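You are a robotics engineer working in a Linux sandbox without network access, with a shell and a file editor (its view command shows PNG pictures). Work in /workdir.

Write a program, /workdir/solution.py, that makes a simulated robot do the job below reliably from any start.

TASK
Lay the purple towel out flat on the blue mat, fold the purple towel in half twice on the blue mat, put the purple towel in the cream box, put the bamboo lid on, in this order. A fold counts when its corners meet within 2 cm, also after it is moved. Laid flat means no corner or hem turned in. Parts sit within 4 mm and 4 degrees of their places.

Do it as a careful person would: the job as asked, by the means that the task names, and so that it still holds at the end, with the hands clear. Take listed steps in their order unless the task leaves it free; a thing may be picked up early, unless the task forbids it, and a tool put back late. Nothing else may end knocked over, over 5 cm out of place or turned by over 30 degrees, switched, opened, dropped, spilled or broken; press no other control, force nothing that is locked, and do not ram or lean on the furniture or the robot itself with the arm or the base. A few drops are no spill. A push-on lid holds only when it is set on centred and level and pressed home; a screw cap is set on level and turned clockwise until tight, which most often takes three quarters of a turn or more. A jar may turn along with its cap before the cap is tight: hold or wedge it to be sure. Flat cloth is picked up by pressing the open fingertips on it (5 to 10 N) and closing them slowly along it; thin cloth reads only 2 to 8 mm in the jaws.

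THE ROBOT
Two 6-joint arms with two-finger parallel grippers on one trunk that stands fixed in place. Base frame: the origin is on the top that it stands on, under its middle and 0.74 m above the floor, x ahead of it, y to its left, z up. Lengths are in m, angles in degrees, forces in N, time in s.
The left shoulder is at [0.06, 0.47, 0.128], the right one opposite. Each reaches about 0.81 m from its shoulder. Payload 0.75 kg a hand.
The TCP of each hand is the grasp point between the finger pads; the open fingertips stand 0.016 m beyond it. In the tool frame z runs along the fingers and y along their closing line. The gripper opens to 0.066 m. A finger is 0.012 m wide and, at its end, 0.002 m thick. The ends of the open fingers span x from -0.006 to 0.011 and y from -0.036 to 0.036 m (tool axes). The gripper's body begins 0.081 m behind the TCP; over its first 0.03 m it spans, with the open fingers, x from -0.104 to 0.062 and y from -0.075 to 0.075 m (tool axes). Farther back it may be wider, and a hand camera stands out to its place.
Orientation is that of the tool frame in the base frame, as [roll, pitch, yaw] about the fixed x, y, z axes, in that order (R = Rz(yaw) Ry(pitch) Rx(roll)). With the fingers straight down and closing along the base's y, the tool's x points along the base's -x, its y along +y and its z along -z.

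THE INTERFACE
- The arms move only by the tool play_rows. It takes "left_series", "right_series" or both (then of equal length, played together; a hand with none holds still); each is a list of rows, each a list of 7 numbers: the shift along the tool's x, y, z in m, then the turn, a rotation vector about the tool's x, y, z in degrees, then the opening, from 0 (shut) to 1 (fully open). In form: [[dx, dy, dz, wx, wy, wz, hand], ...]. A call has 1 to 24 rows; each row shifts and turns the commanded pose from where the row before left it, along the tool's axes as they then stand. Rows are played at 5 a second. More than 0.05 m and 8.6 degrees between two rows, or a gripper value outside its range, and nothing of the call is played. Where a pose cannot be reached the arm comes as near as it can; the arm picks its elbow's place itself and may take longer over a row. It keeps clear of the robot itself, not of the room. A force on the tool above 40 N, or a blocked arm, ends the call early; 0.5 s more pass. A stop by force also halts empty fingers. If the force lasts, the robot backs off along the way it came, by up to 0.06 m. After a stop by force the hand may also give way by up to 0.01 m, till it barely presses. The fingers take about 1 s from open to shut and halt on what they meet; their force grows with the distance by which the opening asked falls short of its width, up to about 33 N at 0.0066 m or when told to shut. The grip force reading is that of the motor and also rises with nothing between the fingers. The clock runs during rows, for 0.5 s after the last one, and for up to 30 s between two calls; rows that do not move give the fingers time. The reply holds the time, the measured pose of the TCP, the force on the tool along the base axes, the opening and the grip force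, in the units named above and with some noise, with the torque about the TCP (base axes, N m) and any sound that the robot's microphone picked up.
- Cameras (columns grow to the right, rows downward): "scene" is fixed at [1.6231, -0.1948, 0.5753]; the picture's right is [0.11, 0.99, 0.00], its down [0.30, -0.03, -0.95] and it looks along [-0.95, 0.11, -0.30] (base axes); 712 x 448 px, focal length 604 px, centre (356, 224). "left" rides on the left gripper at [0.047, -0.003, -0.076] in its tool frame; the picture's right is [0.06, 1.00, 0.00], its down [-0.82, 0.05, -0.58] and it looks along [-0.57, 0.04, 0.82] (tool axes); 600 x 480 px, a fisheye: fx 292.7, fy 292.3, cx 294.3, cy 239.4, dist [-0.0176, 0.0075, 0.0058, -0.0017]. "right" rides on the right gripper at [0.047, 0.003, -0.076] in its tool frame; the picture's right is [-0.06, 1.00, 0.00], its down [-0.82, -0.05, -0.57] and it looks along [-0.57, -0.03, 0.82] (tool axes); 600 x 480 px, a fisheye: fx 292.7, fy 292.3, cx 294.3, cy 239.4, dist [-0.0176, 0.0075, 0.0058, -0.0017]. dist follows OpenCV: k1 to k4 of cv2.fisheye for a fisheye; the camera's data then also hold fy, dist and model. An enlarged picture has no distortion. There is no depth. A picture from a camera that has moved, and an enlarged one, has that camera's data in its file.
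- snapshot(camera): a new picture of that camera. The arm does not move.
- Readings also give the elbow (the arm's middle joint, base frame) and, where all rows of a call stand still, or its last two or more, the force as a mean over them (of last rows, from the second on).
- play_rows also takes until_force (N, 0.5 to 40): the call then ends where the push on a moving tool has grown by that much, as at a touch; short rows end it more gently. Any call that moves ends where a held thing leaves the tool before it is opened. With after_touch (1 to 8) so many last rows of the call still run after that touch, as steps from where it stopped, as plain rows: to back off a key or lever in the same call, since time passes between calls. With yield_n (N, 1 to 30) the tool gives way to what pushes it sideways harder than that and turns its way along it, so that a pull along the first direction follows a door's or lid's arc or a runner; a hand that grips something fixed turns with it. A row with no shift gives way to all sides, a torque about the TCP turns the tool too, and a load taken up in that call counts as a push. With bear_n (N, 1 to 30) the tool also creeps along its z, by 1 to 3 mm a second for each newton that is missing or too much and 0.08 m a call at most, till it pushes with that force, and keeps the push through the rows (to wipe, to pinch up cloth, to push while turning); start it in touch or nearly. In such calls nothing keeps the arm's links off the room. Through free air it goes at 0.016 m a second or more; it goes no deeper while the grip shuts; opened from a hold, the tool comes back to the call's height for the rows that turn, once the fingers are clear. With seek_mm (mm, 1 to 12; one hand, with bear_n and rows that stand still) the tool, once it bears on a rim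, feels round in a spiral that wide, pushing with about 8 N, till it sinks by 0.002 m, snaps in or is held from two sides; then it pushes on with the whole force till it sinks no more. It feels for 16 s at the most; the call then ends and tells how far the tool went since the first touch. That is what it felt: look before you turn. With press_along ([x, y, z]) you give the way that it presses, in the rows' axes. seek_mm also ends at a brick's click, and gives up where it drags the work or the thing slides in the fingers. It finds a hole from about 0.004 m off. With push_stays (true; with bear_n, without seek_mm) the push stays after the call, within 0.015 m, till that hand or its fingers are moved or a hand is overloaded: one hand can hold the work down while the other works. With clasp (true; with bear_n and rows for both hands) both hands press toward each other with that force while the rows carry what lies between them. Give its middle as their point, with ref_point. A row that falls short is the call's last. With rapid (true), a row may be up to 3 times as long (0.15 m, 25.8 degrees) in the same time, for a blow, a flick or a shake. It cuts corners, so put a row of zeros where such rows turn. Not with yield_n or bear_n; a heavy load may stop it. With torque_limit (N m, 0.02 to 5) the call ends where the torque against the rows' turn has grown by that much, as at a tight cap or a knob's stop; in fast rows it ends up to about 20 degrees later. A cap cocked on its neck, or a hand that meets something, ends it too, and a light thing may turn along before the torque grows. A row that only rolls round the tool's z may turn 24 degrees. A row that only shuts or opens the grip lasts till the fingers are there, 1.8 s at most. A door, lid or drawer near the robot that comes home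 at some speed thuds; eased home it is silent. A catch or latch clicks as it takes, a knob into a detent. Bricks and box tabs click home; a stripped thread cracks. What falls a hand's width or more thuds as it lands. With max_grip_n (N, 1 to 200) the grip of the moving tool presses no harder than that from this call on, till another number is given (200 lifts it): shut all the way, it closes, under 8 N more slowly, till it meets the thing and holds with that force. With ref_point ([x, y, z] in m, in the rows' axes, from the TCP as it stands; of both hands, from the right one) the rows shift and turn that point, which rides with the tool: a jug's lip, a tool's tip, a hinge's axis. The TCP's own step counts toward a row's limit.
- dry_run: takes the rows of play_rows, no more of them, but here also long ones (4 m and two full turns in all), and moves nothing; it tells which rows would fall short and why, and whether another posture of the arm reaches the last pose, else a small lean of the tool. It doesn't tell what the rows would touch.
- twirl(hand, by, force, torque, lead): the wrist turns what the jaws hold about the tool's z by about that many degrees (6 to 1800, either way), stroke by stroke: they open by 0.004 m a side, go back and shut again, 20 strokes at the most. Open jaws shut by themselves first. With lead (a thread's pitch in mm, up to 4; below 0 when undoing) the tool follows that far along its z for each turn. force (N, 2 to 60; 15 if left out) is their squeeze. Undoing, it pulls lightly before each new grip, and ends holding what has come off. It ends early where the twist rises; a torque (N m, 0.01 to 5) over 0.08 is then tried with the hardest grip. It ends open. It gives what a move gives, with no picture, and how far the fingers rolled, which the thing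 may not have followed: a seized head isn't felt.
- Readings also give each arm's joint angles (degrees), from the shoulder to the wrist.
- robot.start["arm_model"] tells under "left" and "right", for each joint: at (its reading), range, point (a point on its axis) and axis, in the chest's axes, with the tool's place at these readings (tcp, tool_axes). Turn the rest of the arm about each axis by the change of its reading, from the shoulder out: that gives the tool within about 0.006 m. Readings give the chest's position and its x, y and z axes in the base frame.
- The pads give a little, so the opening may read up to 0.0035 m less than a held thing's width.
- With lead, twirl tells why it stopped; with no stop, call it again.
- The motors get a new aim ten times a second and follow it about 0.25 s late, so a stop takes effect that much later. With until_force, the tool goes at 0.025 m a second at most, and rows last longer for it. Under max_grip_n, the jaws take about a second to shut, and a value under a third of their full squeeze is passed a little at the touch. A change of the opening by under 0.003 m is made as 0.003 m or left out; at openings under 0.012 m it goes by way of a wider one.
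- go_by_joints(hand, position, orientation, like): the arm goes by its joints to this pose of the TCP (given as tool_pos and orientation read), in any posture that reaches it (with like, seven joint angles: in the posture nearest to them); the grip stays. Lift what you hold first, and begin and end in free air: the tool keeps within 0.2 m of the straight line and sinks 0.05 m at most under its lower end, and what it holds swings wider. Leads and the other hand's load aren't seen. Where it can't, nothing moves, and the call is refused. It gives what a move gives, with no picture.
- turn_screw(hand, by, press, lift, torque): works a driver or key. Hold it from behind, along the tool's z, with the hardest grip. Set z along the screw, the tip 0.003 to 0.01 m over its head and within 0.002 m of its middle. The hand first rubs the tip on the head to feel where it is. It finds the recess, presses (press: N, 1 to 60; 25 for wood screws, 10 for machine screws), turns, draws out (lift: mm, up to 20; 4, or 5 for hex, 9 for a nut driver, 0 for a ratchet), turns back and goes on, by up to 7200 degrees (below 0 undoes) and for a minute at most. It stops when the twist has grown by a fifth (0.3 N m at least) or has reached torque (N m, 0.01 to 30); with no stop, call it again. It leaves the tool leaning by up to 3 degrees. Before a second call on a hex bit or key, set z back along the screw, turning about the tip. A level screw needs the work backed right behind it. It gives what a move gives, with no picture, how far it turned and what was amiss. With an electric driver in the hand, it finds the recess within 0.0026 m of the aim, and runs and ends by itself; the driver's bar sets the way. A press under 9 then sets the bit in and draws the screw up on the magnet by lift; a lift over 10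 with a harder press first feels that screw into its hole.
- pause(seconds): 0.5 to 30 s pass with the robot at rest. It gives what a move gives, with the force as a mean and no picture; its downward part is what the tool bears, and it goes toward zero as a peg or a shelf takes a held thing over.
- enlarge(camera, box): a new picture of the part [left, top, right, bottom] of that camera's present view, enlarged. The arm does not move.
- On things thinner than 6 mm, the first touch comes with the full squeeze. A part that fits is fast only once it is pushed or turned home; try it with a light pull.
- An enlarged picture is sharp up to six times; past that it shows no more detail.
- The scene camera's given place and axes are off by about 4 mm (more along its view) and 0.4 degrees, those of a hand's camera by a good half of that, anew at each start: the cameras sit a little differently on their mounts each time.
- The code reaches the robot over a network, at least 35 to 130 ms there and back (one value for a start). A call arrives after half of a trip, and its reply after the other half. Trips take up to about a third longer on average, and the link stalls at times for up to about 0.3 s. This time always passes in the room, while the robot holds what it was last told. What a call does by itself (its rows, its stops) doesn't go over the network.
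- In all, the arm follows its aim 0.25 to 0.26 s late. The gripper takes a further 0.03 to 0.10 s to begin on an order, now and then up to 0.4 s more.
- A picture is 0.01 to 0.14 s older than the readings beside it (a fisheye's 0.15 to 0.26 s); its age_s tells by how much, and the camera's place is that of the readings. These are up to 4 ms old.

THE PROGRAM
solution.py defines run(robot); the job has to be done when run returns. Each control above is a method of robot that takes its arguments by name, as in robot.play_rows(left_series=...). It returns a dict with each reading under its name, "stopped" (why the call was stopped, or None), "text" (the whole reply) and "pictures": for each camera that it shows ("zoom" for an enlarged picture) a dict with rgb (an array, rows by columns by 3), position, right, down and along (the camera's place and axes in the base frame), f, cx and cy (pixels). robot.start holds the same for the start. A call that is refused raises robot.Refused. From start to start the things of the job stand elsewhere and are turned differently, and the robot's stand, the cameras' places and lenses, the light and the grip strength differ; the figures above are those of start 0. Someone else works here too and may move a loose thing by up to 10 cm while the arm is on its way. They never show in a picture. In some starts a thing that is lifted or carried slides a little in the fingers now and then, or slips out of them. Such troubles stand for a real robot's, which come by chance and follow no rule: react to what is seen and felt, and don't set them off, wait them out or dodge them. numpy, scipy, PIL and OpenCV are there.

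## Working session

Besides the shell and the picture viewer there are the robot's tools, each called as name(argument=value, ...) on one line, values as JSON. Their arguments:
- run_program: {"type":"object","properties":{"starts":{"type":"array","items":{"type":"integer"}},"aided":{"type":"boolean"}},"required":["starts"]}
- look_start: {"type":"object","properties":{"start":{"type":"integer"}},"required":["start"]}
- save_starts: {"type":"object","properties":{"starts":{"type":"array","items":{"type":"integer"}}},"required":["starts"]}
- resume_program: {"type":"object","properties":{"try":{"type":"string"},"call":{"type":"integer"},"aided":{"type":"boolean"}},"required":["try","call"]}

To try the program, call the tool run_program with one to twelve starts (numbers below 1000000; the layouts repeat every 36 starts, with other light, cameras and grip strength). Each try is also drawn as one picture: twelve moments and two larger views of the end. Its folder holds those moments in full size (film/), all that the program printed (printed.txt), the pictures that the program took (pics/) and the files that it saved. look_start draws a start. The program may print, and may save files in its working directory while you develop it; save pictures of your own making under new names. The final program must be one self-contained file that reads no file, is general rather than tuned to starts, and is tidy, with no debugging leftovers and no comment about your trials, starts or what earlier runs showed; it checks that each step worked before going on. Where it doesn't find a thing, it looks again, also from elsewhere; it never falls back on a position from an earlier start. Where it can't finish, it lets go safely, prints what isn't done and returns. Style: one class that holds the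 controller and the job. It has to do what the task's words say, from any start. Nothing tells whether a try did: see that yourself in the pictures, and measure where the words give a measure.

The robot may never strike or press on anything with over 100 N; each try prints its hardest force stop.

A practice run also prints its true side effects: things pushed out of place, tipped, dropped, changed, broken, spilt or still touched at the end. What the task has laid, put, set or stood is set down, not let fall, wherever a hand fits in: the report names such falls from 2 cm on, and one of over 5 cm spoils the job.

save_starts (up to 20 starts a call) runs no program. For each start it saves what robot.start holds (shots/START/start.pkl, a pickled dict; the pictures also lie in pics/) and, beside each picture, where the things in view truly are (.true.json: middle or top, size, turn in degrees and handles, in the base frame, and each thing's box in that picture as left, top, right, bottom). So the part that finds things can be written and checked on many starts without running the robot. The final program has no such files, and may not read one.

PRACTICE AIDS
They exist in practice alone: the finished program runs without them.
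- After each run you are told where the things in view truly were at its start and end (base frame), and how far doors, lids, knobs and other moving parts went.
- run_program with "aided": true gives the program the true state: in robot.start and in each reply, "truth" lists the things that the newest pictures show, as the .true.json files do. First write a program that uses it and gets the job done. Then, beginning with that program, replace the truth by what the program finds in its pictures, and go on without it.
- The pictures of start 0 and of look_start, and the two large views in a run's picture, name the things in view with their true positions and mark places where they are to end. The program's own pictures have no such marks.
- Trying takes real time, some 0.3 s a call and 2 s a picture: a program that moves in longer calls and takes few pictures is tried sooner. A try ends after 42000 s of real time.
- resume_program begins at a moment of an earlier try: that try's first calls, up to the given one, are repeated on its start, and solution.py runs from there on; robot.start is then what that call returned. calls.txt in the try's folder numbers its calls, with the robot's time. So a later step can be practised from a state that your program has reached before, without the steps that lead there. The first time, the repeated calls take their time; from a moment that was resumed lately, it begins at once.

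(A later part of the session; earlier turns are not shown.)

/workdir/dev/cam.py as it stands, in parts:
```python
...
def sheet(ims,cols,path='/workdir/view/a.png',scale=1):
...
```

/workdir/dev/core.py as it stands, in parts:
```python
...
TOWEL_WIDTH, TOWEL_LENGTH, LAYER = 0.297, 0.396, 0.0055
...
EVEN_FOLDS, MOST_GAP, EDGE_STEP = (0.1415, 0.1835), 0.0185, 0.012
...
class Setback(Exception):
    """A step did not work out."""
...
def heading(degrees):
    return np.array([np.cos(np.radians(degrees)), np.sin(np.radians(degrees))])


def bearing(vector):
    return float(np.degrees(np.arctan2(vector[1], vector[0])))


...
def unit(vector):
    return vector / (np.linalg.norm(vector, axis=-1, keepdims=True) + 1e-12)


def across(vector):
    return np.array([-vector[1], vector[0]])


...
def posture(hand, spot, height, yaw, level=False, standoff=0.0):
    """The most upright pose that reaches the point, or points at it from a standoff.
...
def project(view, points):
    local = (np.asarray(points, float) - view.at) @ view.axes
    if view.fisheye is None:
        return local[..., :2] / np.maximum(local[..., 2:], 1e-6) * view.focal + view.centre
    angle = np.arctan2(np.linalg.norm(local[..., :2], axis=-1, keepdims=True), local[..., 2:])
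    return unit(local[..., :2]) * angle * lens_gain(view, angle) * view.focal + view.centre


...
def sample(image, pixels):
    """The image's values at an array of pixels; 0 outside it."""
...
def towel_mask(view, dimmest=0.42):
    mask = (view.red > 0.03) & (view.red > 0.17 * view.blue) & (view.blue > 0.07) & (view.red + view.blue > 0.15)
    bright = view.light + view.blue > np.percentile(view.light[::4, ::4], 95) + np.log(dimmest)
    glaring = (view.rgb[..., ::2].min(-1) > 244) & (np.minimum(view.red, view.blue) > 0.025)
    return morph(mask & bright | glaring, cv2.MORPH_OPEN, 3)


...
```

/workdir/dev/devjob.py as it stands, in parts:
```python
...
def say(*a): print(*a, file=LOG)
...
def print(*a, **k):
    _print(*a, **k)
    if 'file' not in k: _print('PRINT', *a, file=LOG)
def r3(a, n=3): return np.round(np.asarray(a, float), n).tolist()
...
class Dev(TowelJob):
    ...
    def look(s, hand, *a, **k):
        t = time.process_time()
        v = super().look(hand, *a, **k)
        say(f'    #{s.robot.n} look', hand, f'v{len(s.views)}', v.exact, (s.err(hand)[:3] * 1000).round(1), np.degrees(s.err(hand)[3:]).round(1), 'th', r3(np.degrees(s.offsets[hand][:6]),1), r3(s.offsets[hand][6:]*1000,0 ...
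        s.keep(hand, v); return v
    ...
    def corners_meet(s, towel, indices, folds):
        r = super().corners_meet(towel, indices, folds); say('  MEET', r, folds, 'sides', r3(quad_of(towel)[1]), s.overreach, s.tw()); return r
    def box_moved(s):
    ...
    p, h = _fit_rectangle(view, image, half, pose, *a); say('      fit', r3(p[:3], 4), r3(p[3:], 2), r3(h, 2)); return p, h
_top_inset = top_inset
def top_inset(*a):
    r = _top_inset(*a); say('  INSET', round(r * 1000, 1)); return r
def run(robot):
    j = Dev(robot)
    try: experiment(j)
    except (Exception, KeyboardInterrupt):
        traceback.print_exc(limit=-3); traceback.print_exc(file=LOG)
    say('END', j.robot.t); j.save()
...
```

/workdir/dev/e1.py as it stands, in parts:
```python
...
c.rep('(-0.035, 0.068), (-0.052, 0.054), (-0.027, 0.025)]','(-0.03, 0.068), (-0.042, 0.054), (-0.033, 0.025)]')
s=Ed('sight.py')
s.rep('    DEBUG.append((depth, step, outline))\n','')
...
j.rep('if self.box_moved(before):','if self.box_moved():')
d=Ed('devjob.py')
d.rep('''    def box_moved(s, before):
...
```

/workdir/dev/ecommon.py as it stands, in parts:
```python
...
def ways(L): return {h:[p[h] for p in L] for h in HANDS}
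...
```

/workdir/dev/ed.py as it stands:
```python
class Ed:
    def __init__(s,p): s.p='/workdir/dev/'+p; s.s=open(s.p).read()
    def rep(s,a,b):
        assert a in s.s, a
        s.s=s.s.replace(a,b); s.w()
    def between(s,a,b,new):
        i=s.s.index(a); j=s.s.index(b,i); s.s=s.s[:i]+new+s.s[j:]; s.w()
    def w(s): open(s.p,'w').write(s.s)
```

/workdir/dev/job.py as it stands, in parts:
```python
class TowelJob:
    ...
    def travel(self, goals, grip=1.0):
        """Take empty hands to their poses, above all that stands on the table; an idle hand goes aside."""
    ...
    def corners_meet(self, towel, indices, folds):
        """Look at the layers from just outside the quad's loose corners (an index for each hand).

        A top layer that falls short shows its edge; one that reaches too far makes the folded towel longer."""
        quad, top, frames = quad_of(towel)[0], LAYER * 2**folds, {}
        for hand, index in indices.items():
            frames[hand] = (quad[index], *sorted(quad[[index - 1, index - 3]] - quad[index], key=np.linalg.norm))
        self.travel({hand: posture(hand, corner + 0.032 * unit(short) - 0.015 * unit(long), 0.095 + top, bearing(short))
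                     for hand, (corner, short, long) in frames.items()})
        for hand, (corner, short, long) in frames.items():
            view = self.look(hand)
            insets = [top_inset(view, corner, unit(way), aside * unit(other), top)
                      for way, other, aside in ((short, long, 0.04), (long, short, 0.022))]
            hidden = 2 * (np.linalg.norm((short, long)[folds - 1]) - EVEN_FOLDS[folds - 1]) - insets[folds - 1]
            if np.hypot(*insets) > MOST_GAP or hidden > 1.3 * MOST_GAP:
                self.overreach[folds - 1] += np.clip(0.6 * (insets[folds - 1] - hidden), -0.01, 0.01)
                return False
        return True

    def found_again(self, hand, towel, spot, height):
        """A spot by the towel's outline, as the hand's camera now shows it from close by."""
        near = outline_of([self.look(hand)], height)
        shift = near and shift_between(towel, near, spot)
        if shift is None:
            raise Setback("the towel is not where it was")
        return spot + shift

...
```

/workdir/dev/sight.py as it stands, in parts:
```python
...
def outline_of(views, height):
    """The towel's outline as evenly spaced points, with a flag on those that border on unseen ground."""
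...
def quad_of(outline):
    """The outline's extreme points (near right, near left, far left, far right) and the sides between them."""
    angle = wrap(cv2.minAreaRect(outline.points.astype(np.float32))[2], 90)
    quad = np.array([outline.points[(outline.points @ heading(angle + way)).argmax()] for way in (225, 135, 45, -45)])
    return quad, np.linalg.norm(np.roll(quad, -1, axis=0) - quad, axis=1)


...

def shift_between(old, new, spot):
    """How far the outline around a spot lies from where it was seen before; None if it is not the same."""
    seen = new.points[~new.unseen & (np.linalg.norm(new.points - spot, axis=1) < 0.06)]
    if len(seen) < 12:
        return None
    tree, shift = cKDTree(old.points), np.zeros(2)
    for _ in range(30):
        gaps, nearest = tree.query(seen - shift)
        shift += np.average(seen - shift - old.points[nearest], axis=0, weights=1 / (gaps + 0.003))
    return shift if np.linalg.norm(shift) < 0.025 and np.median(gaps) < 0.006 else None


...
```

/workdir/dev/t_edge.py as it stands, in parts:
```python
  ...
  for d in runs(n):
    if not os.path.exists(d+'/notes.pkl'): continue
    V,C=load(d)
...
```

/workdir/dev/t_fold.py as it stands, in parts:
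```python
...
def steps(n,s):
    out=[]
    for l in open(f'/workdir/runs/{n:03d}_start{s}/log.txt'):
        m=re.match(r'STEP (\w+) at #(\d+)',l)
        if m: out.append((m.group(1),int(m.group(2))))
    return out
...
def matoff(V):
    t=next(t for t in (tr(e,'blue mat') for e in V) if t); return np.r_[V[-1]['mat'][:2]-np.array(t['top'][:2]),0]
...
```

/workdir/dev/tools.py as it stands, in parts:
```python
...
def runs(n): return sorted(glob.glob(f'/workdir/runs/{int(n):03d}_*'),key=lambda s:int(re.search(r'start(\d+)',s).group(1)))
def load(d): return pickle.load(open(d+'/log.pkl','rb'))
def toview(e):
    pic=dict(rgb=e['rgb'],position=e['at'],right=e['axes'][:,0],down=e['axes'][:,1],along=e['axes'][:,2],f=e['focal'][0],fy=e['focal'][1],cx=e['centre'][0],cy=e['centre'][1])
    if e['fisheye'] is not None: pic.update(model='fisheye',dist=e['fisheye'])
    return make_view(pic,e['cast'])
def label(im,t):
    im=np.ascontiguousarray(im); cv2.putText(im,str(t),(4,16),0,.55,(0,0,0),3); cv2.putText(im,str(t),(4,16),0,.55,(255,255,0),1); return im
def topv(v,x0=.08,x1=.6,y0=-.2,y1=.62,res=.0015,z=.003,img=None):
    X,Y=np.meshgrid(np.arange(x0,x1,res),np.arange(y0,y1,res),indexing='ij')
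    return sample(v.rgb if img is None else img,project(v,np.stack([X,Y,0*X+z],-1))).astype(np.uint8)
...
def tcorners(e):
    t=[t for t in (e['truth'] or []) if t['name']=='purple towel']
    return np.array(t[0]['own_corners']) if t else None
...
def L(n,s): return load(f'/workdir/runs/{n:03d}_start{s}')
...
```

View /workdir/runs/051_start15/film.png

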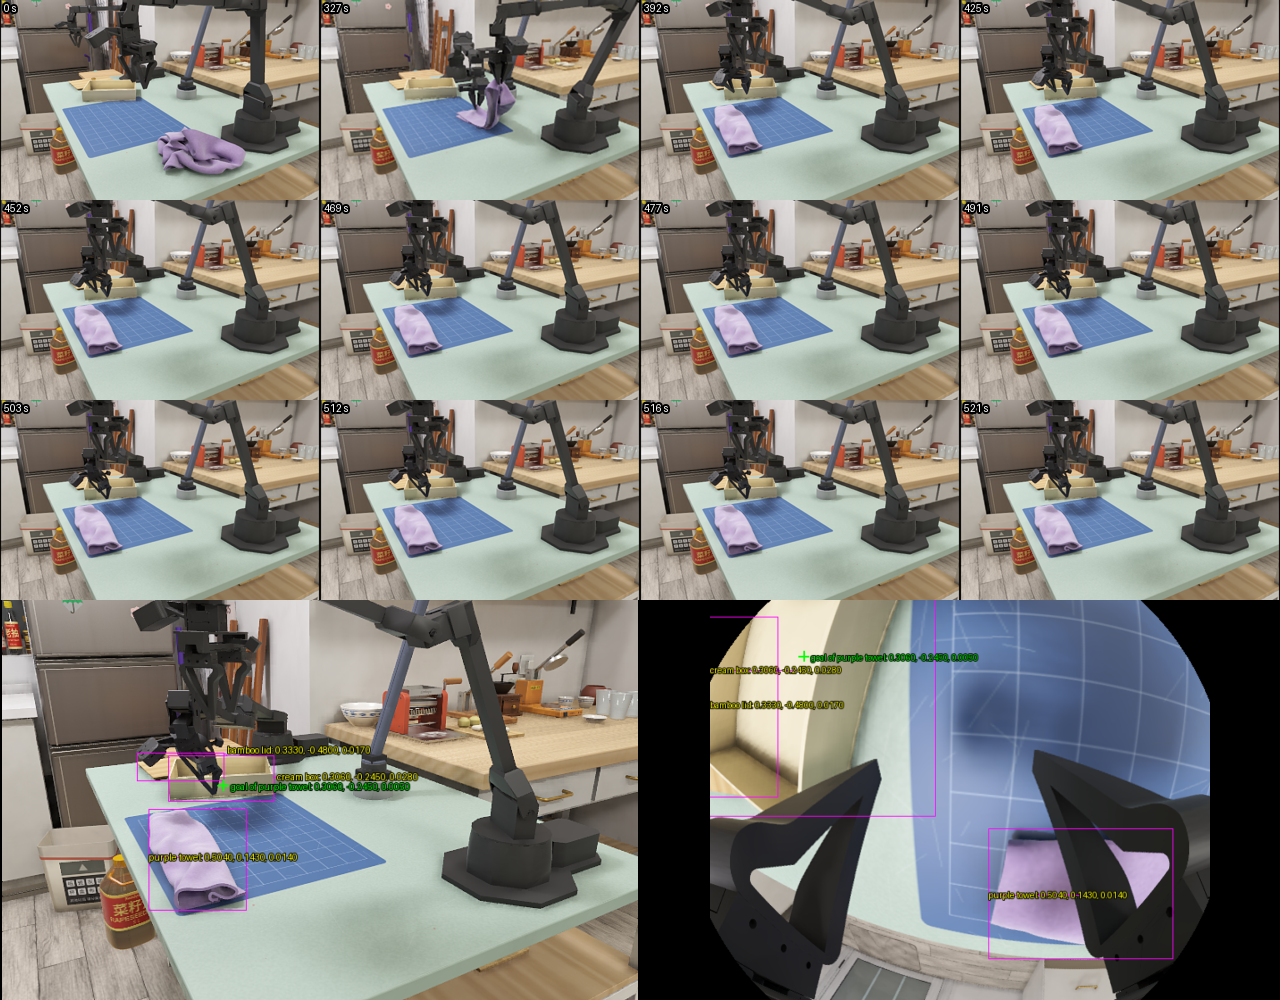

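```bash
cd /workdir/dev; cat > t_j.py <<'EOF'
exec(open('/workdir/dev/tools.py').read())
V,C=L(int(sys.argv[1]),int(sys.argv[2]))
for n in range(int(sys.argv[3]),int(sys.argv[4])):
    name,k,r=C[n-1]
    if name=='play_rows': print(n,r['right_tool_pos'],r['right_orientation'],r['right_joint angles'],r['right_elbow'],r['right_contact_force'],(r['stopped'] or '')[:60])
EOF
python t_j.py 51 15 246 290; python - <<'EOF'
import pickle
s=pickle.load(open('/workdir/shots/15/start.pkl','rb'))
for j in s['arm_model']['right']['joints'] if 'joints' in s['arm_model']['right'] else [s['arm_model']['right']]: print(j)
EOF
```

```text
246 [0.4496, -0.0622, 0.0264] [177.0, 1.6, -75.0] [45.3, 51.9, 0.0, 45.8, 2.8, 84.1, -60.2] [0.2519, -0.2758, 0.2659] [4.5, 3.6, 2.4] 
247 [0.4474, -0.0626, 0.0189] [177.0, 1.6, -74.9] [45.4, 51.8, 0.0, 47.6, 2.8, 82.5, -60.2] [0.2509, -0.2761, 0.267] [3.3, 5.2, 7.8] 
248 [0.447, -0.0632, 0.0491] [175.7, 0.8, -74.6] [45.4, 52.2, 0.0, 40.9, 2.8, 90.2, -60.1] [0.2519, -0.275, 0.2649] [-3.8, -1.5, -3.8] 
249 [0.5533, -0.0635, 0.3423] [-142.7, 30.6, -81.3] [38.6, 44.1, 0.0, 9.7, 2.8, 79.5, -48.9] [0.2569, -0.3129, 0.302] [-1.3, 1.8, 2.8] 
250 [0.5043, -0.0663, 0.2115] [-169.0, 14.0, -90.0] [41.3, 52.8, 0.0, 9.3, 3.0, 100.4, -46.4] [0.267, -0.2889, 0.2621] [15.5, 16.2, 14.5] stopped in row 6 (right hand): the force on the tool passed 
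251 [0.487, -0.0474, 0.1256] [-176.6, 7.6, -91.8] [43.7, 59.7, 0.0, 11.8, 2.9, 100.7, -43.5] [0.269, -0.2699, 0.2278] [-5.2, -3.4, -0.4] stopped in row 3 (right hand): the arm was blocked; the comm
252 [0.4827, -0.0535, 0.1101] [-179.0, 5.2, -92.1] [43.6, 61.1, 0.0, 11.7, 3.0, 102.7, -43.6] [0.2711, -0.2689, 0.221] [-3.1, -3.4, -1.1] stopped in row 1 (right hand): the arm was blocked; the comm
256 [0.4632, -0.0672, 0.0752] [174.6, -2.5, -99.6] [44.0, 64.3, 0.0, 12.3, 3.0, 108.6, -35.5] [0.273, -0.2641, 0.2049] [-10.7, -8.7, -0.6] stopped in row 4 (right hand): the arm was blocked; the comm
257 [0.4579, -0.0733, 0.055] [172.5, -5.6, -99.6] [44.0, 66.6, 0.0, 12.1, 2.9, 110.4, -35.3] [0.2748, -0.2621, 0.193] [-0.9, -0.7, -2.7] stopped in row 2 (right hand): the force on the tool passed 
261 [0.4276, -0.0807, 0.1619] [177.0, -7.0, -135.2] [45.5, 56.0, 0.0, 11.7, 3.5, 119.2, 2.3] [0.258, -0.269, 0.246] [-2.1, -1.9, 2.1] stopped in row 10 (right hand): the arm was blocked; the com
262 [0.4219, -0.0946, 0.1238] [177.2, -16.0, -136.5] [44.8, 60.4, 0.0, 11.9, 3.8, 123.6, 3.3] [0.266, -0.265, 0.2239] [-3.7, -3.6, -5.3] stopped in row 3 (right hand): the arm was blocked; the comm
266 [0.4182, -0.096, 0.0906] [177.3, -20.4, -136.4] [45.0, 63.4, 0.0, 13.5, 3.8, 123.4, 3.3] [0.2688, -0.2622, 0.2089] [-18.2, -18.6, -8.8] stopped in row 2 (right hand): the arm was blocked; the comm
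267 [0.4175, -0.0957, 0.0779] [177.5, -21.6, -137.2] [45.0, 64.9, 0.0, 13.1, 4.0, 123.4, 4.2] [0.2699, -0.2598, 0.2009] [-16.9, -16.3, -3.7] stopped in row 3 (right hand): the arm was blocked; the comm
271 [0.4161, -0.0968, 0.075] [177.6, -22.4, -137.6] [45.0, 65.5, 0.0, 12.8, 4.1, 124.0, 4.7] [0.2699, -0.2589, 0.1982] [-14.6, -13.8, 0.4] stopped in row 2 (right hand): the force on the tool passed 
272 [0.4158, -0.0966, 0.0749] [177.6, -22.5, -137.9] [45.0, 65.2, 0.0, 13.3, 4.2, 123.7, 5.0] [0.2699, -0.2599, 0.1999] [-21.1, -21.3, -0.9] stopped in row 2 (right hand): the force on the tool passed 
276 [0.414, -0.0972, 0.0717] [177.6, -23.2, -138.1] [45.0, 66.0, 0.0, 12.6, 4.4, 124.5, 5.3] [0.2709, -0.2589, 0.196] [-12.5, -11.3, 0.4] stopped in row 2 (right hand): the force on the tool passed 
277 [0.415, -0.0955, 0.0744] [178.2, -22.5, -138.7] [45.3, 66.0, 0.0, 11.8, 4.0, 124.5, 5.9] [0.2701, -0.258, 0.196] [-3.6, -2.5, 2.0] stopped in row 3 (right hand): the arm was blocked; the comm
281 [0.4145, -0.0952, 0.0745] [178.4, -22.5, -139.6] [45.2, 65.6, 0.0, 12.6, 4.2, 124.1, 6.8] [0.27, -0.2592, 0.1983] [-11.6, -10.4, 2.4] stopped in row 3 (right hand): the arm was blocked; the comm
282 [0.414, -0.095, 0.0748] [178.4, -22.6, -140.1] [45.2, 65.2, 0.0, 13.4, 4.4, 123.7, 7.3] [0.2689, -0.2592, 0.2] [-22.4, -22.1, -0.9] stopped in row 2 (right hand): the force on the tool passed 
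286 [0.4141, -0.0936, 0.0768] [178.3, -22.1, -140.4] [45.3, 64.9, 0.0, 13.5, 4.6, 123.4, 7.8] [0.2691, -0.259, 0.2019] [-22.9, -22.4, -1.7] stopped in row 2 (right hand): the force on the tool passed 
287 [0.4128, -0.0955, 0.072] [178.6, -23.3, -140.9] [45.3, 66.2, 0.0, 12.2, 4.6, 124.7, 8.2] [0.2699, -0.2579, 0.1952] [-8.1, -7.0, 0.3] stopped in row 2 (right hand): the force on the tool passed 
{'at': [-28.23, 1.77, 0.0, 90.07, -0.1, 89.83, -28.01], 'range': [[-175.0, 175.0], [-104.0, 70.0], [0.0, 0.0], [2.0, 178.0], [-175.0, 175.0], [-105.0, 126.0], [-175.0, 175.0]], 'point': [[0.06, -0.47, -0.048], [0.06, -0.47, 0.0], [0.06, -0.47, 0.0], [0.1206, -0.5025, 0.2981], [0.2967, -0.5971, 0.2916], [0.3848, -0.6444, 0.2884], [0.382, -0.6431, 0.1837]], 'axis': [[0.0, 0.0, 1.0], [0.4731, 0.881, 0.0], [0.0, 0.0, 0.0], [0.4731, 0.881, 0.0], [0.8806, -0.4728, -0.0321], [0.473, 0.8811, -0.0018], [-0.0265, 0.0122, -0.9996]], 'slides': [False, False, False, False, False, False, False], 'tcp': [0.3795, -0.6419, 0.0888], 'tool_axes': [[-0.9997, 0.0046, 0.0258], [0.0049, 0.9999, 0.012], [-0.0257, 0.0122, -0.9996]]}
```

```bash
cd /workdir/dev; cat t_rel.py; python t_rel.py 51; grep -E "INSET|MEET|INBOX|PROGRESS|TRUTH" ../runs/051_start15/log.txt | head -32 | cut -c1-230
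```

```text
exec(open('/workdir/dev/t_fold.py').read().split("if __name__")[0])
def rel(n,s):
    V,C=L(n,s); S=steps(n,s); f=lambda a: str((np.asarray(a)*1000).round().astype(int).tolist()).replace(', ',' ')
    for k,(nm,a) in enumerate(S):
        if nm!='scoop': continue
        b=next((x for m,x in S[k+1:] if m in ('survey','put_lid_on','recover','find_box')),len(C)); O=None; seen=False
        print('--',n,s,a)
        for i in range(a,min(b,len(C))):
            c=C[i]; P=corners(c)
            if c[0]!='play_rows' or P is None or 'right_series' not in c[1]: continue
            if O is None: O=np.argsort(P[:,2])
            seen|=c[2]['right_opening']<0.06
            if (not seen and (C[i+1][0]!='play_rows' or C[i+1][2]['right_opening']>0.06)) or (tip(c,'right')[2]>0.11 and c[2]['right_opening']<0.06 and tip(c,'right')[2]<0.2) or (0.03<tip(c,'right')[2]<0.11 and c[2]['right_opening']<0.06): continue
            P=P[O]; tcp,ax=read_pose(c[2],'right'); e=error_model('right',tcp,ax)@c[2]['offsets']['right']; ax=rotation(e[3:])@ax
            w=unit(ax[:2,1]); R=np.array([[w[0],w[1],0],[-w[1],w[0],0],[0,0,1]])
            print(i+1,f"o{c[2]['right_opening']*1000:.1f} tilt {np.degrees(np.arcsin(ax[2,1])):.0f} tip{f(tip(c,'right'))} bottom-tip(in,side,z){f((P[0]-tip(c,'right'))@R.T)} rel{f((P[1:]-P[0])@R.T)} spread {1000*np.linalg.norm(P[:,None,:2]-P[:,:2],axis=-1).max():.0f}")
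if __name__=='__main__':
    for n in sys.argv[1:]:
        for d in runs(n): rel(int(n),int(d.split('start')[1]))
-- 51 10 138
146 o66.0 tilt 19 tip[282 -31 12] bottom-tip(in,side,z)[-8 68 -9] rel[[-5 -2 5] [-18 0 11] [-13 1 21]] spread 18
147 o12.9 tilt 29 tip[288 5 9] bottom-tip(in,side,z)[-37 58 -6] rel[[-1 -8 3] [-9 -14 4] [-6 4 40]] spread 18
149 o11.4 tilt 42 tip[283 72 245] bottom-tip(in,side,z)[-30 52 -34] rel[[3 2 15] [-5 0 15] [-7 23 46]] spread 24
157 o65.4 tilt 11 tip[357 -225 19] bottom-tip(in,side,z)[-37 64 -11] rel[[-7 -6 3] [-10 -5 9] [-3 3 19]] spread 11
158 o65.7 tilt 2 tip[360 -226 84] bottom-tip(in,side,z)[-34 63 -76] rel[[-6 -3 5] [-11 -1 11] [-4 4 19]] spread 11
-- 51 34 152
159 o66.0 tilt 19 tip[294 -71 12] bottom-tip(in,side,z)[-24 74 -9] rel[[-5 3 6] [-19 1 12] [-6 1 22]] spread 19
160 o9.0 tilt 28 tip[302 -43 11] bottom-tip(in,side,z)[-46 57 -1] rel[[-5 2 7] [-16 -5 12] [2 12 31]] spread 25
162 o8.4 tilt 37 tip[305 34 246] bottom-tip(in,side,z)[-52 44 -17] rel[[10 20 6] [-2 15 7] [13 36 33]] spread 39
170 o66.0 tilt 10 tip[464 -293 18] bottom-tip(in,side,z)[-16 64 -10] rel[[-7 2 4] [-8 10 8] [6 14 20]] spread 18
171 o66.0 tilt 2 tip[465 -294 88] bottom-tip(in,side,z)[-17 64 -80] rel[[-7 3 4] [-8 10 8] [6 15 18]] spread 17
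-- 51 35 166
174 o65.9 tilt 20 tip[289 18 15] bottom-tip(in,side,z)[-33 67 -12] rel[[-7 -1 5] [-8 -4 13] [5 3 16]] spread 15
175 o13.7 tilt 28 tip[293 47 10] bottom-tip(in,side,z)[-46 47 -7] rel[[-5 -5 0] [-4 -1 11] [4 12 38]] spread 19
177 o12.5 tilt 51 tip[289 118 239] bottom-tip(in,side,z)[-16 54 -37] rel[[-6 -2 0] [-13 4 13] [-10 25 40]] spread 28
178 o12.5 tilt 18 tip[319 -222 224] bottom-tip(in,side,z)[-26 53 -13] rel[[-3 1 5] [-2 2 22] [17 22 43]] spread 29
186 o65.9 tilt 10 tip[453 -173 15] bottom-tip(in,side,z)[-39 62 -7] rel[[-12 -5 4] [-9 -6 14] [8 11 15]] spread 26
187 o65.9 tilt 2 tip[456 -169 89] bottom-tip(in,side,z)[-35 74 -80] rel[[-12 -8 5] [-10 -9 11] [6 6 14]] spread 23
  PROGRESS (-1,) -> -1 quad [[0.331, 0.34], [0.19, 0.556], [0.284, 0.576], [0.415, 0.494]] sides [0.258, 0.095, 0.155, 0.175] area 0.025 unseen 24 creases 926 flaws [1.7, 2.1, 1.1, 2.5, 0.9]
  TRUTH corners [[0.321, 0.391, 0.003], [0.42, 0.501, 0.01], [0.205, 0.516, 0.003], [0.35, 0.383, 0.045]] open 0.23
  PROGRESS (-1,) -> -1 quad [[0.259, 0.045], [0.227, 0.235], [0.47, 0.364], [0.45, -0.088]] sides [0.192, 0.275, 0.453, 0.233] area 0.0633 unseen 0 creases 305 flaws [0.3, 2.7, 2.1, 0.2]
  TRUTH corners [[0.259, 0.054, 0.005], [0.472, 0.376, 0.009], [0.228, 0.239, 0.007], [0.441, -0.073, 0.005]] open 0.55
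  PROGRESS (-1,) -> -1 quad [[0.229, -0.078], [0.223, 0.309], [0.51, 0.284], [0.46, -0.092]] sides [0.388, 0.288, 0.379, 0.231] area 0.1072 unseen 0 creases 3 flaws [0.5, 0.3, 0.4]
  TRUTH corners [[0.453, -0.078, 0.003], [0.52, 0.294, 0.003], [0.225, 0.318, 0.007], [0.259, -0.066, 0.003]] open 0.94
  PROGRESS (-1,) -> -1 quad [[0.199, -0.079], [0.22, 0.307], [0.506, 0.265], [0.446, -0.119]] sides [0.387, 0.289, 0.389, 0.25] area 0.1066 unseen 0 creases 0 flaws [0.4, 0.4, 0.7, 0.4]
  TRUTH corners [[0.454, -0.117, 0.003], [0.517, 0.276, 0.003], [0.224, 0.316, 0.007], [0.231, -0.074, 0.003]] open 0.94
  PROGRESS (-1,) -> 0 quad [[0.211, -0.085], [0.207, 0.305], [0.495, 0.303], [0.502, -0.083]] sides [0.389, 0.287, 0.386, 0.291] area 0.1137 unseen 0 creases 0 flaws [0.4, 0.5, 0.7, 0.3]
  TRUTH corners [[0.51, -0.08, 0.003], [0.506, 0.313, 0.003], [0.21, 0.314, 0.005], [0.215, -0.083, 0.004]] open 1.0
  INSET 0.0
  INSET 5.5
  INSET 0.0
  INSET 0.0
  MEET True 1 sides [0.395, 0.141, 0.39, 0.135] [0.0, 0.0] corners [[0.235, -0.09, 0.018], [0.228, 0.306, 0.016], [0.23, 0.314, 0.004], [0.232, -0.084, 0.004]] open 0.52
  PROGRESS (0,) -> 1 quad [[0.231, -0.096], [0.225, 0.299], [0.366, 0.302], [0.367, -0.089]] sides [0.395, 0.141, 0.39, 0.135] area 0.0559 unseen 0 creases 49 flaws [0.3, 0.7, 0.5, 0.3]
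  TRUTH corners [[0.235, -0.09, 0.018], [0.228, 0.306, 0.016], [0.23, 0.314, 0.004], [0.232, -0.084, 0.004]] open 0.52
  PROGRESS (1,) -> -1 quad [[0.217, -0.043], [0.221, 0.146], [0.356, 0.136], [0.361, -0.036]] sides [0.189, 0.135, 0.172, 0.144] area 0.0269 unseen 0 creases 208 flaws [1.1, 0.9, 0.5, 0.5]
  TRUTH corners [[0.217, -0.04, 0.01], [0.225, -0.045, 0.016], [0.234, -0.028, 0.025], [0.218, -0.034, 0.004]] open 0.26
  PROGRESS (-1,) -> -1 quad [[0.155, -0.007], [0.15, 0.028], [0.45, 0.096], [0.417, -0.041]] sides [0.036, 0.308, 0.141, 0.264] area 0.036 unseen 0 creases 297 flaws [2.0, 1.3, 0.7, 1.4, 1.3, 1.7]
  TRUTH corners [[0.374, -0.005, 0.003], [0.203, -0.031, 0.003], [0.162, -0.006, 0.012], [0.353, 0.059, 0.003]] open 0.32
  PROGRESS (-1,) -> -1 quad [[0.43, -0.083], [0.318, 0.286], [0.455, 0.32], [0.453, -0.078]] sides [0.386, 0.141, 0.397, 0.024] area 0.0453 unseen 0 creases 30 flaws [3.0, 1.0, 0.3]
  TRUTH corners [[0.378, 0.015, 0.005], [0.444, 0.336, 0.003], [0.466, 0.329, 0.005], [0.444, -0.034, 0.002]] open 0.4
```

```bash
cd /workdir/dev; cat > t_in.py <<'EOF'
exec(open('/workdir/dev/tools.py').read())
ims=[]
for d in runs(sys.argv[1]):
    if len(sys.argv)>2 and d.split('start')[1] not in sys.argv[2:]: continue
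    V,C=load(d); idx=[i for i,e in enumerate(V) if e['step']=='put_in_box' and e['name']=='right']
    for i in idx:
        e=V[i]; v=toview(e); T=tcorners(e); b=e['box']
        u=heading(b[3]); w=across(u)
        a,c=np.meshgrid(np.arange(-.11,.14,.0005),np.arange(-.11,.11,.0005),indexing='ij')
        P=np.dstack([b[:2]+a[...,None]*u+c[...,None]*w,0*a+0.024])
        im=sample(v.rgb,project(v,P)).astype(np.uint8)
        for k,t in enumerate(T[np.argsort(T[:,2])]):
            q=(t[:2]-b[:2]); cv2.circle(im,(int((q@w+.11)/.0005),int((q@u+.11)/.0005)),3,[(255,0,0),(0,160,0),(0,0,255),(0,0,0)][k],-1)
        ims.append(label(im,d.split('/')[-1]))
sheet(ims,3)
EOF
python t_in.py 51
```

```text
(no output)
```

View /workdir/view/a.png

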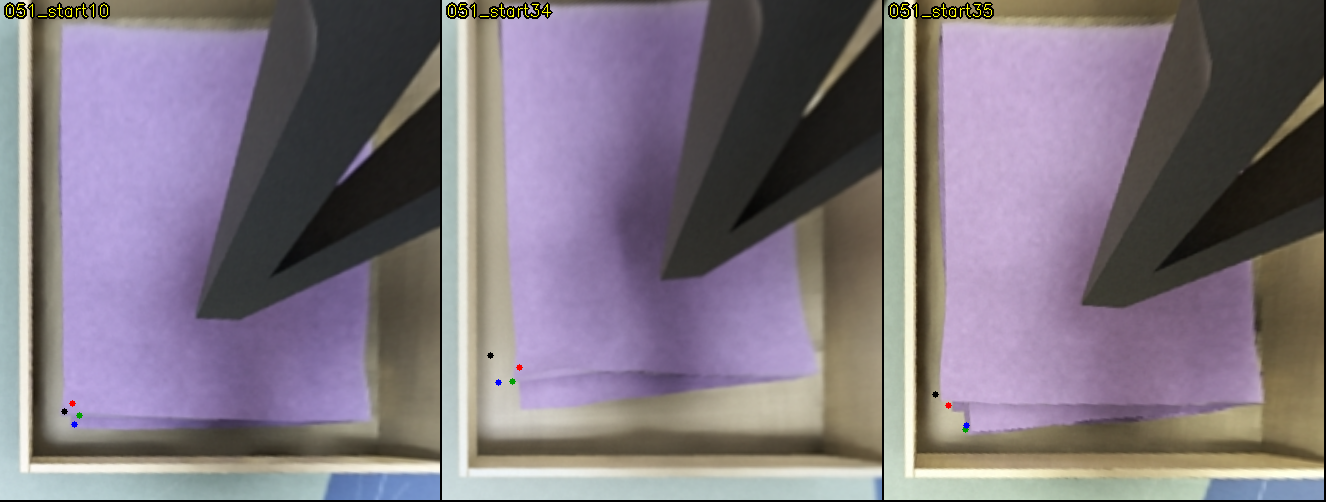

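```bash
cd /workdir/dev; cat t_fold.py; cat t_f2.py; python t_fold.py 51 fold_along
```

```text
exec(open('/workdir/dev/tools.py').read())
def steps(n,s):
    out=[]
    for l in open(f'/workdir/runs/{n:03d}_start{s}/log.txt'):
        m=re.match(r'STEP (\w+) at #(\d+)',l)
        if m: out.append((m.group(1),int(m.group(2))))
    return out
def corners(c):
    t=[t for t in (c[2].get('truth') or []) if t['name']=='purple towel']
    return np.array(t[0]['own_corners']) if t else None
def tip(c,h):
    tcp,ax=read_pose(c[2],h); e=error_model(h,tcp,ax)@c[2]['offsets'][h] if 'offsets' in c[2] else np.zeros(6)
    return tcp+e[:3]+(rotation(e[3:])@ax)[:,2]*TCP_TO_TIP
def matoff(V):
    t=next(t for t in (tr(e,'blue mat') for e in V) if t); return np.r_[V[-1]['mat'][:2]-np.array(t['top'][:2]),0]
def trace(n,s,name):
    V,C=L(n,s); S=steps(n,s); off=matoff(V); base=V[0]['call']-1 if V[0]['call']>len(C) else 0
    for k,(nm,a) in enumerate(S):
        if nm!=name: continue
        b=next((x for m,x in S[k+1:] if m in ('survey','put_lid_on','recover')),len(C))
        print('--',n,s,name,a)
        for i in range(a,min(b,len(C))):
            c=C[i]
            if c[0]!='play_rows': continue
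            hs=[h for h in HANDS if h+'_series' in c[1]]; P=corners(c)
            print(i+1,*[f"{h[0]}{((tip(c,h)-off)*1000).round().astype(int).tolist()} o{c[2][h+'_opening']*1000:.1f}" for h in hs],None if P is None else str((P*1000).round().astype(int).tolist()).replace(', ',' '))
if __name__=='__main__':
    for d in runs(sys.argv[1]):
        s=int(d.split('start')[1])
        if len(sys.argv)<4 or str(s) in sys.argv[3:]: trace(int(sys.argv[1]),s,sys.argv[2])
exec(open('/workdir/dev/t_fold.py').read().split("if __name__")[0])
f=lambda a: str((np.asarray(a)*1000).round().astype(int).tolist()).replace(', ',' ')
def f2(n,s):
    V,C=L(n,s); S=steps(n,s)
    for k,(nm,a) in enumerate(S):
        if nm!='fold_along': continue
        b=next((x for m,x in S[k+1:] if m in ('survey','recover')),len(C))
        W=[e for e in V if a<e['call']<=b and e['name']=='left']
        if len(W)<2: print(n,s,'views',len(W)); continue
        P0=corners(C[a]) if corners(C[a]) is not None else tcorners(W[0]); left=np.argsort(-P0[:,1])[:2]; right=np.argsort(P0[:,1])[:2]
        Bl,Al=left[np.argsort(-P0[left,2])]; Br,Ar=right[np.argsort(-P0[right,2])]
        # local calibration errors
        o=outline_of([toview(W[0])],2*LAYER); T=tcorners(W[0]); near=o.points[(np.abs(o.points[:,0]-T[Al,0]-0.03)<0.015)&~o.unseen]
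        e1=near[:,1].max()-T[[Al,Bl],1].max()
        T=tcorners(W[1]); c=corner_near(toview(W[1]),T[Ar,:2]+matoff(V)[:2],2*LAYER); e2=c[1]-T[[Ar,Br],1].min()
        rows=[c_ for c_ in C[a:b] if c_[0]=='play_rows']
        ip=next(i for i,c_ in enumerate(rows) if c_[2]['left_opening']<0.02); ir=max(i for i,c_ in enumerate(rows) if c_[2]['left_opening']<0.02)
        t0=tip(rows[ip-1],'left')[1]-e1; t1=tip(rows[ip],'left')[1]-e1; t2=tip(rows[ir],'left')[1]-e2
        Pa,Pb,Pf=corners(rows[ip-1]),corners(rows[ip]),corners(rows[-1])
        ins=Pa[[Bl,Al],1]-(t0-rows[ip-1][2]['left_opening']/2); drag=Pb[[Br,Ar],1]-Pa[[Br,Ar],1]; fm=t1-(t0-rows[ip-1][2]['left_opening']/2)
        print(n,s,'e',f([e1,e2,matoff(V)[1]]),'inside BA',f(ins),'finger moved',f(fm),'dragged',f(drag),'open',f([rows[ip][2]['left_opening'],rows[ir][2]['left_opening']]),'held BA',f(t2-Pf[[Bl,Al],1]),'diff',f(t2-Pf[[Bl,Al],1]-ins),'tip-corner',f(t2-T[[Ar,Br],1].min()),'z',f(tip(rows[ir],'left')[2]),
          'final y(Br,Bl,Al)',f(Pf[[Br,Bl,Al],1]-Pf[Ar,1]),'x',f(Pf[[Br,Bl,Al],0]-Pf[Ar,0]))
for n in sys.argv[1:]:
    for d in runs(n):
        try: f2(int(n),int(d.split('start')[1]))
        except Exception as e: print(d,repr(e))
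-- 51 10 fold_along 107
108 l[271, 291, 63] o45.9 r[280, -354, 230] o45.9 [[226 -97 17] [221 295 16] [217 308 3] [221 -91 3]]
111 l[274, 295, 25] o45.9 [[226 -97 17] [221 295 16] [217 308 3] [221 -91 3]]
112 l[276, 295, 8] o45.9 [[226 -97 17] [221 295 15] [217 307 3] [221 -91 3]]
113 l[277, 291, 5] o6.6 [[222 -80 17] [234 304 31] [231 302 8] [217 -74 3]]
114 l[268, 300, 41] o6.0 [[226 -69 18] [222 291 73] [220 303 47] [221 -64 3]]
115 l[275, 321, 44] o5.7 [[222 -45 18] [227 310 73] [227 324 48] [217 -40 3]]
116 l[280, 129, 121] o5.7 [[222 -43 18] [231 116 146] [234 135 124] [217 -38 3]]
119 l[271, -2, 54] o5.7 [[222 -43 17] [221 -19 78] [223 2 59] [217 -38 3]]
120 l[273, -12, 30] o5.7 [[220 -43 11] [223 -31 54] [224 -8 39] [217 -38 3]]
121 l[270, -10, 26] o5.7 [[220 -43 12] [222 -30 51] [223 -7 37] [217 -38 3]]
122 l[268, -27, 18] o40.5 [[217 -45 11] [217 -51 34] [217 -43 40] [215 -39 3]]
123 l[271, -38, 69] o40.5 [[216 -44 8] [214 -57 14] [213 -52 24] [214 -39 3]]
-- 51 15 fold_along 161
162 l[280, 297, 63] o46.1 r[290, -350, 231] o46.7 [[235 -90 18] [228 306 16] [230 314 4] [232 -84 4]]
165 l[282, 299, 24] o46.1 [[235 -90 18] [228 306 16] [230 314 4] [232 -84 4]]
166 l[280, 303, 7] o46.1 [[235 -90 18] [228 306 16] [230 314 4] [232 -84 4]]
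167 l[282, 299, 5] o5.0 [[231 -73 18] [249 295 40] [250 310 21] [228 -67 4]]
168 l[276, 307, 41] o4.2 [[230 -61 18] [238 297 71] [238 318 51] [228 -55 4]]
169 l[282, 323, 42] o4.2 [[226 -44 18] [244 310 71] [245 331 52] [223 -38 4]]
170 l[288, 120, 124] o4.2 [[226 -44 18] [252 98 146] [252 129 137] [223 -38 4]]
173 l[275, -3, 54] o4.2 [[226 -44 18] [236 -21 76] [241 6 69] [223 -38 4]]
174 l[280, -12, 31] o4.2 [[225 -44 18] [241 -30 54] [246 -3 47] [223 -38 4]]
175 l[277, -8, 23] o4.2 [[223 -42 17] [239 -28 47] [243 0 39] [222 -36 4]]
176 l[276, -5, 23] o4.2 [[222 -40 17] [239 -26 47] [242 3 39] [221 -34 4]]
177 l[273, -23, 19] o40.3 [[217 -40 11] [226 -45 20] [241 -24 32] [218 -34 4]]
178 l[275, -35, 69] o40.3 [[217 -40 10] [225 -45 16] [235 -28 25] [218 -34 4]]
-- 51 34 fold_along 120
121 l[298, 256, 62] o45.9 r[269, -370, 232] o45.9 [[229 -131 20] [245 266 17] [245 271 3] [227 -126 9]]
124 l[297, 255, 23] o45.9 [[229 -131 20] [245 266 17] [245 271 3] [227 -126 9]]
125 l[298, 256, 8] o45.9 [[229 -131 20] [245 266 17] [245 271 3] [227 -126 9]]
126 l[298, 252, 4] o5.9 [[226 -115 20] [264 268 39] [261 271 16] [224 -110 9]]
127 l[293, 264, 38] o5.6 [[227 -101 20] [257 270 77] [253 279 53] [225 -96 9]]
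128 l[300, 264, 46] o5.6 [[225 -97 20] [262 267 83] [261 279 60] [224 -92 9]]
129 l[291, 57, 121] o5.6 [[225 -97 20] [250 46 153] [258 78 131] [224 -92 9]]
132 l[277, -62, 52] o5.6 [[225 -97 20] [235 -72 82] [242 -42 65] [224 -92 9]]
133 l[278, -70, 32] o5.6 [[224 -97 19] [237 -80 62] [242 -50 45] [224 -92 9]]
134 l[276, -66, 23] o5.6 [[223 -95 19] [237 -80 55] [240 -48 38] [223 -91 10]]
135 l[276, -65, 25] o5.6 [[222 -94 19] [236 -78 57] [239 -47 40] [223 -90 10]]
136 l[273, -83, 19] o39.7 [[218 -95 13] [221 -106 29] [225 -89 38] [219 -91 6]]
137 l[273, -97, 78] o39.4 [[216 -95 9] [217 -109 15] [218 -96 25] [219 -90 3]]
-- 51 35 fold_along 135
136 l[287, 339, 62] o46.0 r[280, -360, 232] o46.0 [[226 -44 17] [235 351 15] [234 362 3] [224 -35 5]]
139 l[288, 350, 26] o46.0 [[226 -44 17] [235 351 15] [234 362 3] [224 -35 5]]
140 l[288, 349, 21] o46.0 [[226 -44 17] [235 351 15] [234 362 3] [224 -35 5]]
141 l[287, 349, 9] o46.0 [[226 -44 17] [235 351 15] [234 362 3] [224 -35 5]]
142 l[286, 343, 4] o7.0 [[225 -33 17] [238 354 26] [242 363 20] [222 -26 6]]
143 l[282, 353, 42] o4.7 [[226 -19 18] [233 350 64] [234 355 60] [222 -13 6]]
144 l[290, 139, 128] o4.7 [[226 -19 17] [244 123 147] [242 137 143] [222 -12 6]]
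147 l[278, 22, 52] o4.7 [[226 -19 17] [232 8 71] [231 16 70] [222 -12 6]]
148 l[280, 13, 30] o4.7 [[225 -19 16] [233 -2 49] [234 6 50] [222 -12 6]]
149 l[278, 14, 25] o4.7 [[225 -17 16] [232 -2 43] [233 6 46] [222 -11 6]]
150 l[273, -5, 17] o39.8 [[220 -20 11] [226 -22 16] [220 -10 20] [219 -14 5]]
151 l[273, -17, 65] o39.8 [[219 -20 11] [224 -22 16] [218 -9 20] [218 -13 4]]
```

```bash
cd /workdir/dev; cat > t_mat.py <<'EOF'
exec(open('/workdir/dev/t_fold.py').read().split("if __name__")[0])
ims=[]
for n in sys.argv[1].split(','):
  for d in runs(n):
    s=int(d.split('start')[1])
    if len(sys.argv)>2 and str(s) not in sys.argv[2:]: continue
    V,C=load(d); S=steps(int(n),s); off=matoff(V)
    for k,(nm,a) in enumerate(S):
        if nm!='fold_along': continue
        b=next((x for m,x in S[k+1:] if m in ('put_in_box','spread','fold_along')),len(C))
        W=[e for e in V if a<e['call']<=b and e['name']=='right']
        if not W: continue
        e=W[-1]; v=toview(e); T=tcorners(e)+off; c=T[:,:2].mean(0)
        im=topv(v,c[0]-.03,c[0]+.17,c[1]-.03,c[1]+.22,.0006,.022)
        for k,t in enumerate(T[np.argsort(T[:,2])]): cv2.circle(im,(int((t[1]-c[1]+.03)/.0006),int((t[0]-c[0]+.03)/.0006)),3,[(255,0,0),(0,160,0),(0,0,255),(0,0,0)][k],-1)
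        ims.append(label(im,d.split('/')[-1]))
sheet(ims,min(3,(len(ims)+1)//2))
EOF
python t_mat.py 51
```

```text
(no output)
```

View /workdir/view/a.png

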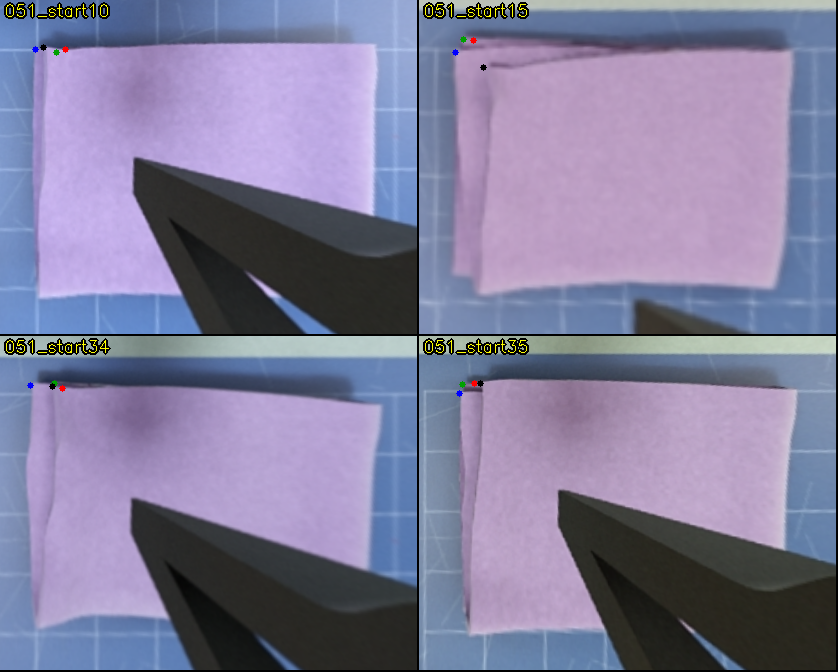

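```bash
cd /workdir/dev; cat > e2.py <<'EOF'
from ed import Ed
s=Ed('sight.py')
s.between('def top_inset(','def shift_between','''def top_edge(view, corner, inward, aside, height):
    """How far inward of a corner the top layer's edge lies, at some distance aside from it.

    That edge is the innermost sharp step from dark to bright, or else the outline."""
    depth, spread = np.arange(-0.02, 0.06, 0.0005), np.linspace(-0.008, 0.008, 17)[:, None]
    steps = []
    for slant in np.linspace(-0.3, 0.3, 7):
        spots = corner + aside + spread[..., None] * unit(aside) + (depth + slant * spread)[..., None] * inward
        pixels = project(view, np.dstack([spots, np.full(spots.shape[:2], height)]))
        light = sample(view.light, pixels).mean(0)
        steps.append(gaussian_filter1d(light, 2, order=1) - gaussian_filter1d(median_filter(np.gradient(light), 25), 2))
    step = np.max(steps, axis=0)
    outline = depth[np.argmax(sample(towel_mask(view), pixels).mean(0) > 0.5)]
    found = (step == maximum_filter1d(step, 9)) & (step > EDGE_STEP) & (depth < outline + 0.045)
    return np.max(depth[found], initial=outline)


def corner_gap(view, corner, ways, height):
    """The way from the top layer's corner to the farthest corner that shows under it, along the short and long side."""
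    outline = outline_of([view], height)
    if outline is None or np.linalg.norm(outline.points - corner, axis=1).min() > 0.02:
        raise Setback("the towel is not where it was")
    top = [top_edge(view, corner, ways[0], 0.04 * ways[1], height), top_edge(view, corner, ways[1], 0.022 * ways[0], height)]
    points = (outline.points - corner) @ ways.T
    points = points[np.linalg.norm(points, axis=1) < 0.035]
    return max((top - points[(points @ slope).argmin()] for slope in ((1, 0.4), (0.4, 1))), key=np.linalg.norm)


''')
j=Ed('job.py')
j.between('        quad, top, frames = quad_of(towel)','    def found_again','''        quad, top = quad_of(towel)[0], LAYER * 2**folds
        sides = {hand: np.array(sorted(quad[[index - 1, index - 3]] - quad[index], key=np.linalg.norm))
                 for hand, index in indices.items()}
        self.travel({hand: posture(hand, quad[index] + [0.032, -0.015] @ unit(sides[hand]), 0.095 + top, bearing(sides[hand][0]))
                     for hand, index in indices.items()})
        for hand, index in indices.items():
            gap = corner_gap(self.look(hand), quad[index], unit(sides[hand]), top)
            shown = max(gap[folds - 1], 0)
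            hidden = 2 * (np.linalg.norm(sides[hand][folds - 1]) - EVEN_FOLDS[folds - 1]) - shown
            if np.linalg.norm(gap) > MOST_GAP or hidden > 1.3 * MOST_GAP:
                self.overreach[folds - 1] += np.clip(0.4 * (shown - hidden), -0.006, 0.006)
                return False
        return True

''')
d=Ed('devjob.py')
d.between('_top_inset = ','def run(robot)','''_corner_gap = corner_gap
def corner_gap(*a):
    r = _corner_gap(*a); say('  GAP', r3(r * 1000, 1), round(1000 * np.linalg.norm(r), 1)); return r
''')
d.rep("        r = super().corners_meet(towel, indices, folds);","        s.notes.append(('meet', s.robot.n, len(s.views), towel, (indices, folds)))\n        r = super().corners_meet(towel, indices, folds);")
EOF
python e2.py; cat > t_gap.py <<'EOF'
exec(open('/workdir/dev/t_fold.py').read().split("if __name__")[0])
f=lambda a: str((np.asarray(a)*1000).round().astype(int).tolist()).replace(', ',' ')
for n in sys.argv[1:]:
  for d in runs(n):
    V,C=load(d); N=pickle.load(open(d+'/notes.pkl','rb'))
    M=[(x[2],x[3],*x[4]) for x in N if x[0]=='meet']
    if not M:
        for x in N:
            if x[4]==1: M.append((x[2]-2,x[3],{'left':1,'right':0},1))
            if x[4]==2: M.append((x[2]-1,x[3],{'right':0},2))
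        for i,e in enumerate(V):
            if e['step']=='put_in_box' and e['name']=='right': M.append((i,outline_of([toview(V[i-2])],0.026),{'right':3},2))
    for i,towel,ind,folds in M:
        quad=quad_of(towel)[0]
        for k,(h,index) in enumerate(ind.items()):
            if i+k>=len(V) or V[i+k]['name']!=h: continue
            e=V[i+k]; sides=np.array(sorted(quad[[index-1,index-3]]-quad[index],key=np.linalg.norm)); w=unit(sides)
            g=corner_gap(toview(e),quad[index],w,LAYER*2**folds); T=tcorners(e)
            hid=2*(np.linalg.norm(sides[folds-1])-EVEN_FOLDS[folds-1])-max(g[folds-1],0)
            if T is None: print(d[-11:],folds,index,f(g),f(hid)); continue
            T=T[np.linalg.norm(T[:,:2]-quad[index],axis=1)<0.08]; T=T[np.argsort(-T[:,2])]
            print(d[-11:],folds,index,'gap',f(g),f(np.linalg.norm(g)),'hidden',f(hid),'| true top-others',f((T[0,:2]-T[1:,:2])@w.T),'top gap',f(np.linalg.norm(T[0,:2]-T[1:,:2],axis=1).max()),'outer-bottom',f(((T[-1,:2]-T[:,:2])@w[folds-1]).max()),'spread',f(np.linalg.norm(T[:,None,:2]-T[:,:2],axis=-1).max()))
EOF
python t_gap.py 51
```

```text
051_start10 1 1 gap [2 13] 13 hidden -4 | true top-others [[4 13]] top gap 14 outer-bottom 0 spread 14
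051_start10 1 0 gap [3 -8] 8 hidden -17 | true top-others [[5 -6]] top gap 8 outer-bottom 0 spread 8
051_start10 2 0 gap [-4 2] 4 hidden 21 | true top-others [[-1 5] [-3 -8] [-1 -13]] top gap 13 outer-bottom 18 spread 18
051_start10 2 3 gap [-9 8] 12 hidden 15 | true top-others [[-6 7] [-8 2] [-4 -4]] top gap 9 outer-bottom 11 spread 11
051_start15 1 1 gap [-7 7] 10 hidden 0 | true top-others [[-2 8]] top gap 8 outer-bottom 2 spread 8
051_start15 1 0 gap [-5 -7] 9 hidden -12 | true top-others [[3 -6]] top gap 7 outer-bottom 0 spread 7
051_start34 1 1 gap [-4 6] 7 hidden -4 | true top-others [[0 5]] top gap 5 outer-bottom 0 spread 5
051_start34 1 0 gap [-5 -8] 9 hidden -8 | true top-others [[2 -5]] top gap 5 outer-bottom 0 spread 5
051_start34 2 0 gap [-5 10] 11 hidden 18 | true top-others [[1 13] [2 -1] [-1 -6]] top gap 13 outer-bottom 19 spread 19
051_start34 2 3 gap [-3 15] 16 hidden -5 | true top-others [[-3 14] [-10 14] [-14 7]] top gap 17 outer-bottom 7 spread 17
051_start35 1 1 gap [-2 11] 11 hidden 2 | true top-others [[1 11]] top gap 11 outer-bottom 0 spread 11
051_start35 1 0 gap [-1 -8] 8 hidden -12 | true top-others [[2 -9]] top gap 9 outer-bottom 0 spread 9
051_start35 2 0 gap [-11 10] 15 hidden 7 | true top-others [[-6 13] [-1 11] [0 4]] top gap 14 outer-bottom 9 spread 14
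051_start35 2 3 gap [-16 18] 24 hidden -17 | true top-others [[-16 15] [-16 17] [-7 6]] top gap 23 outer-bottom 12 spread 23
```

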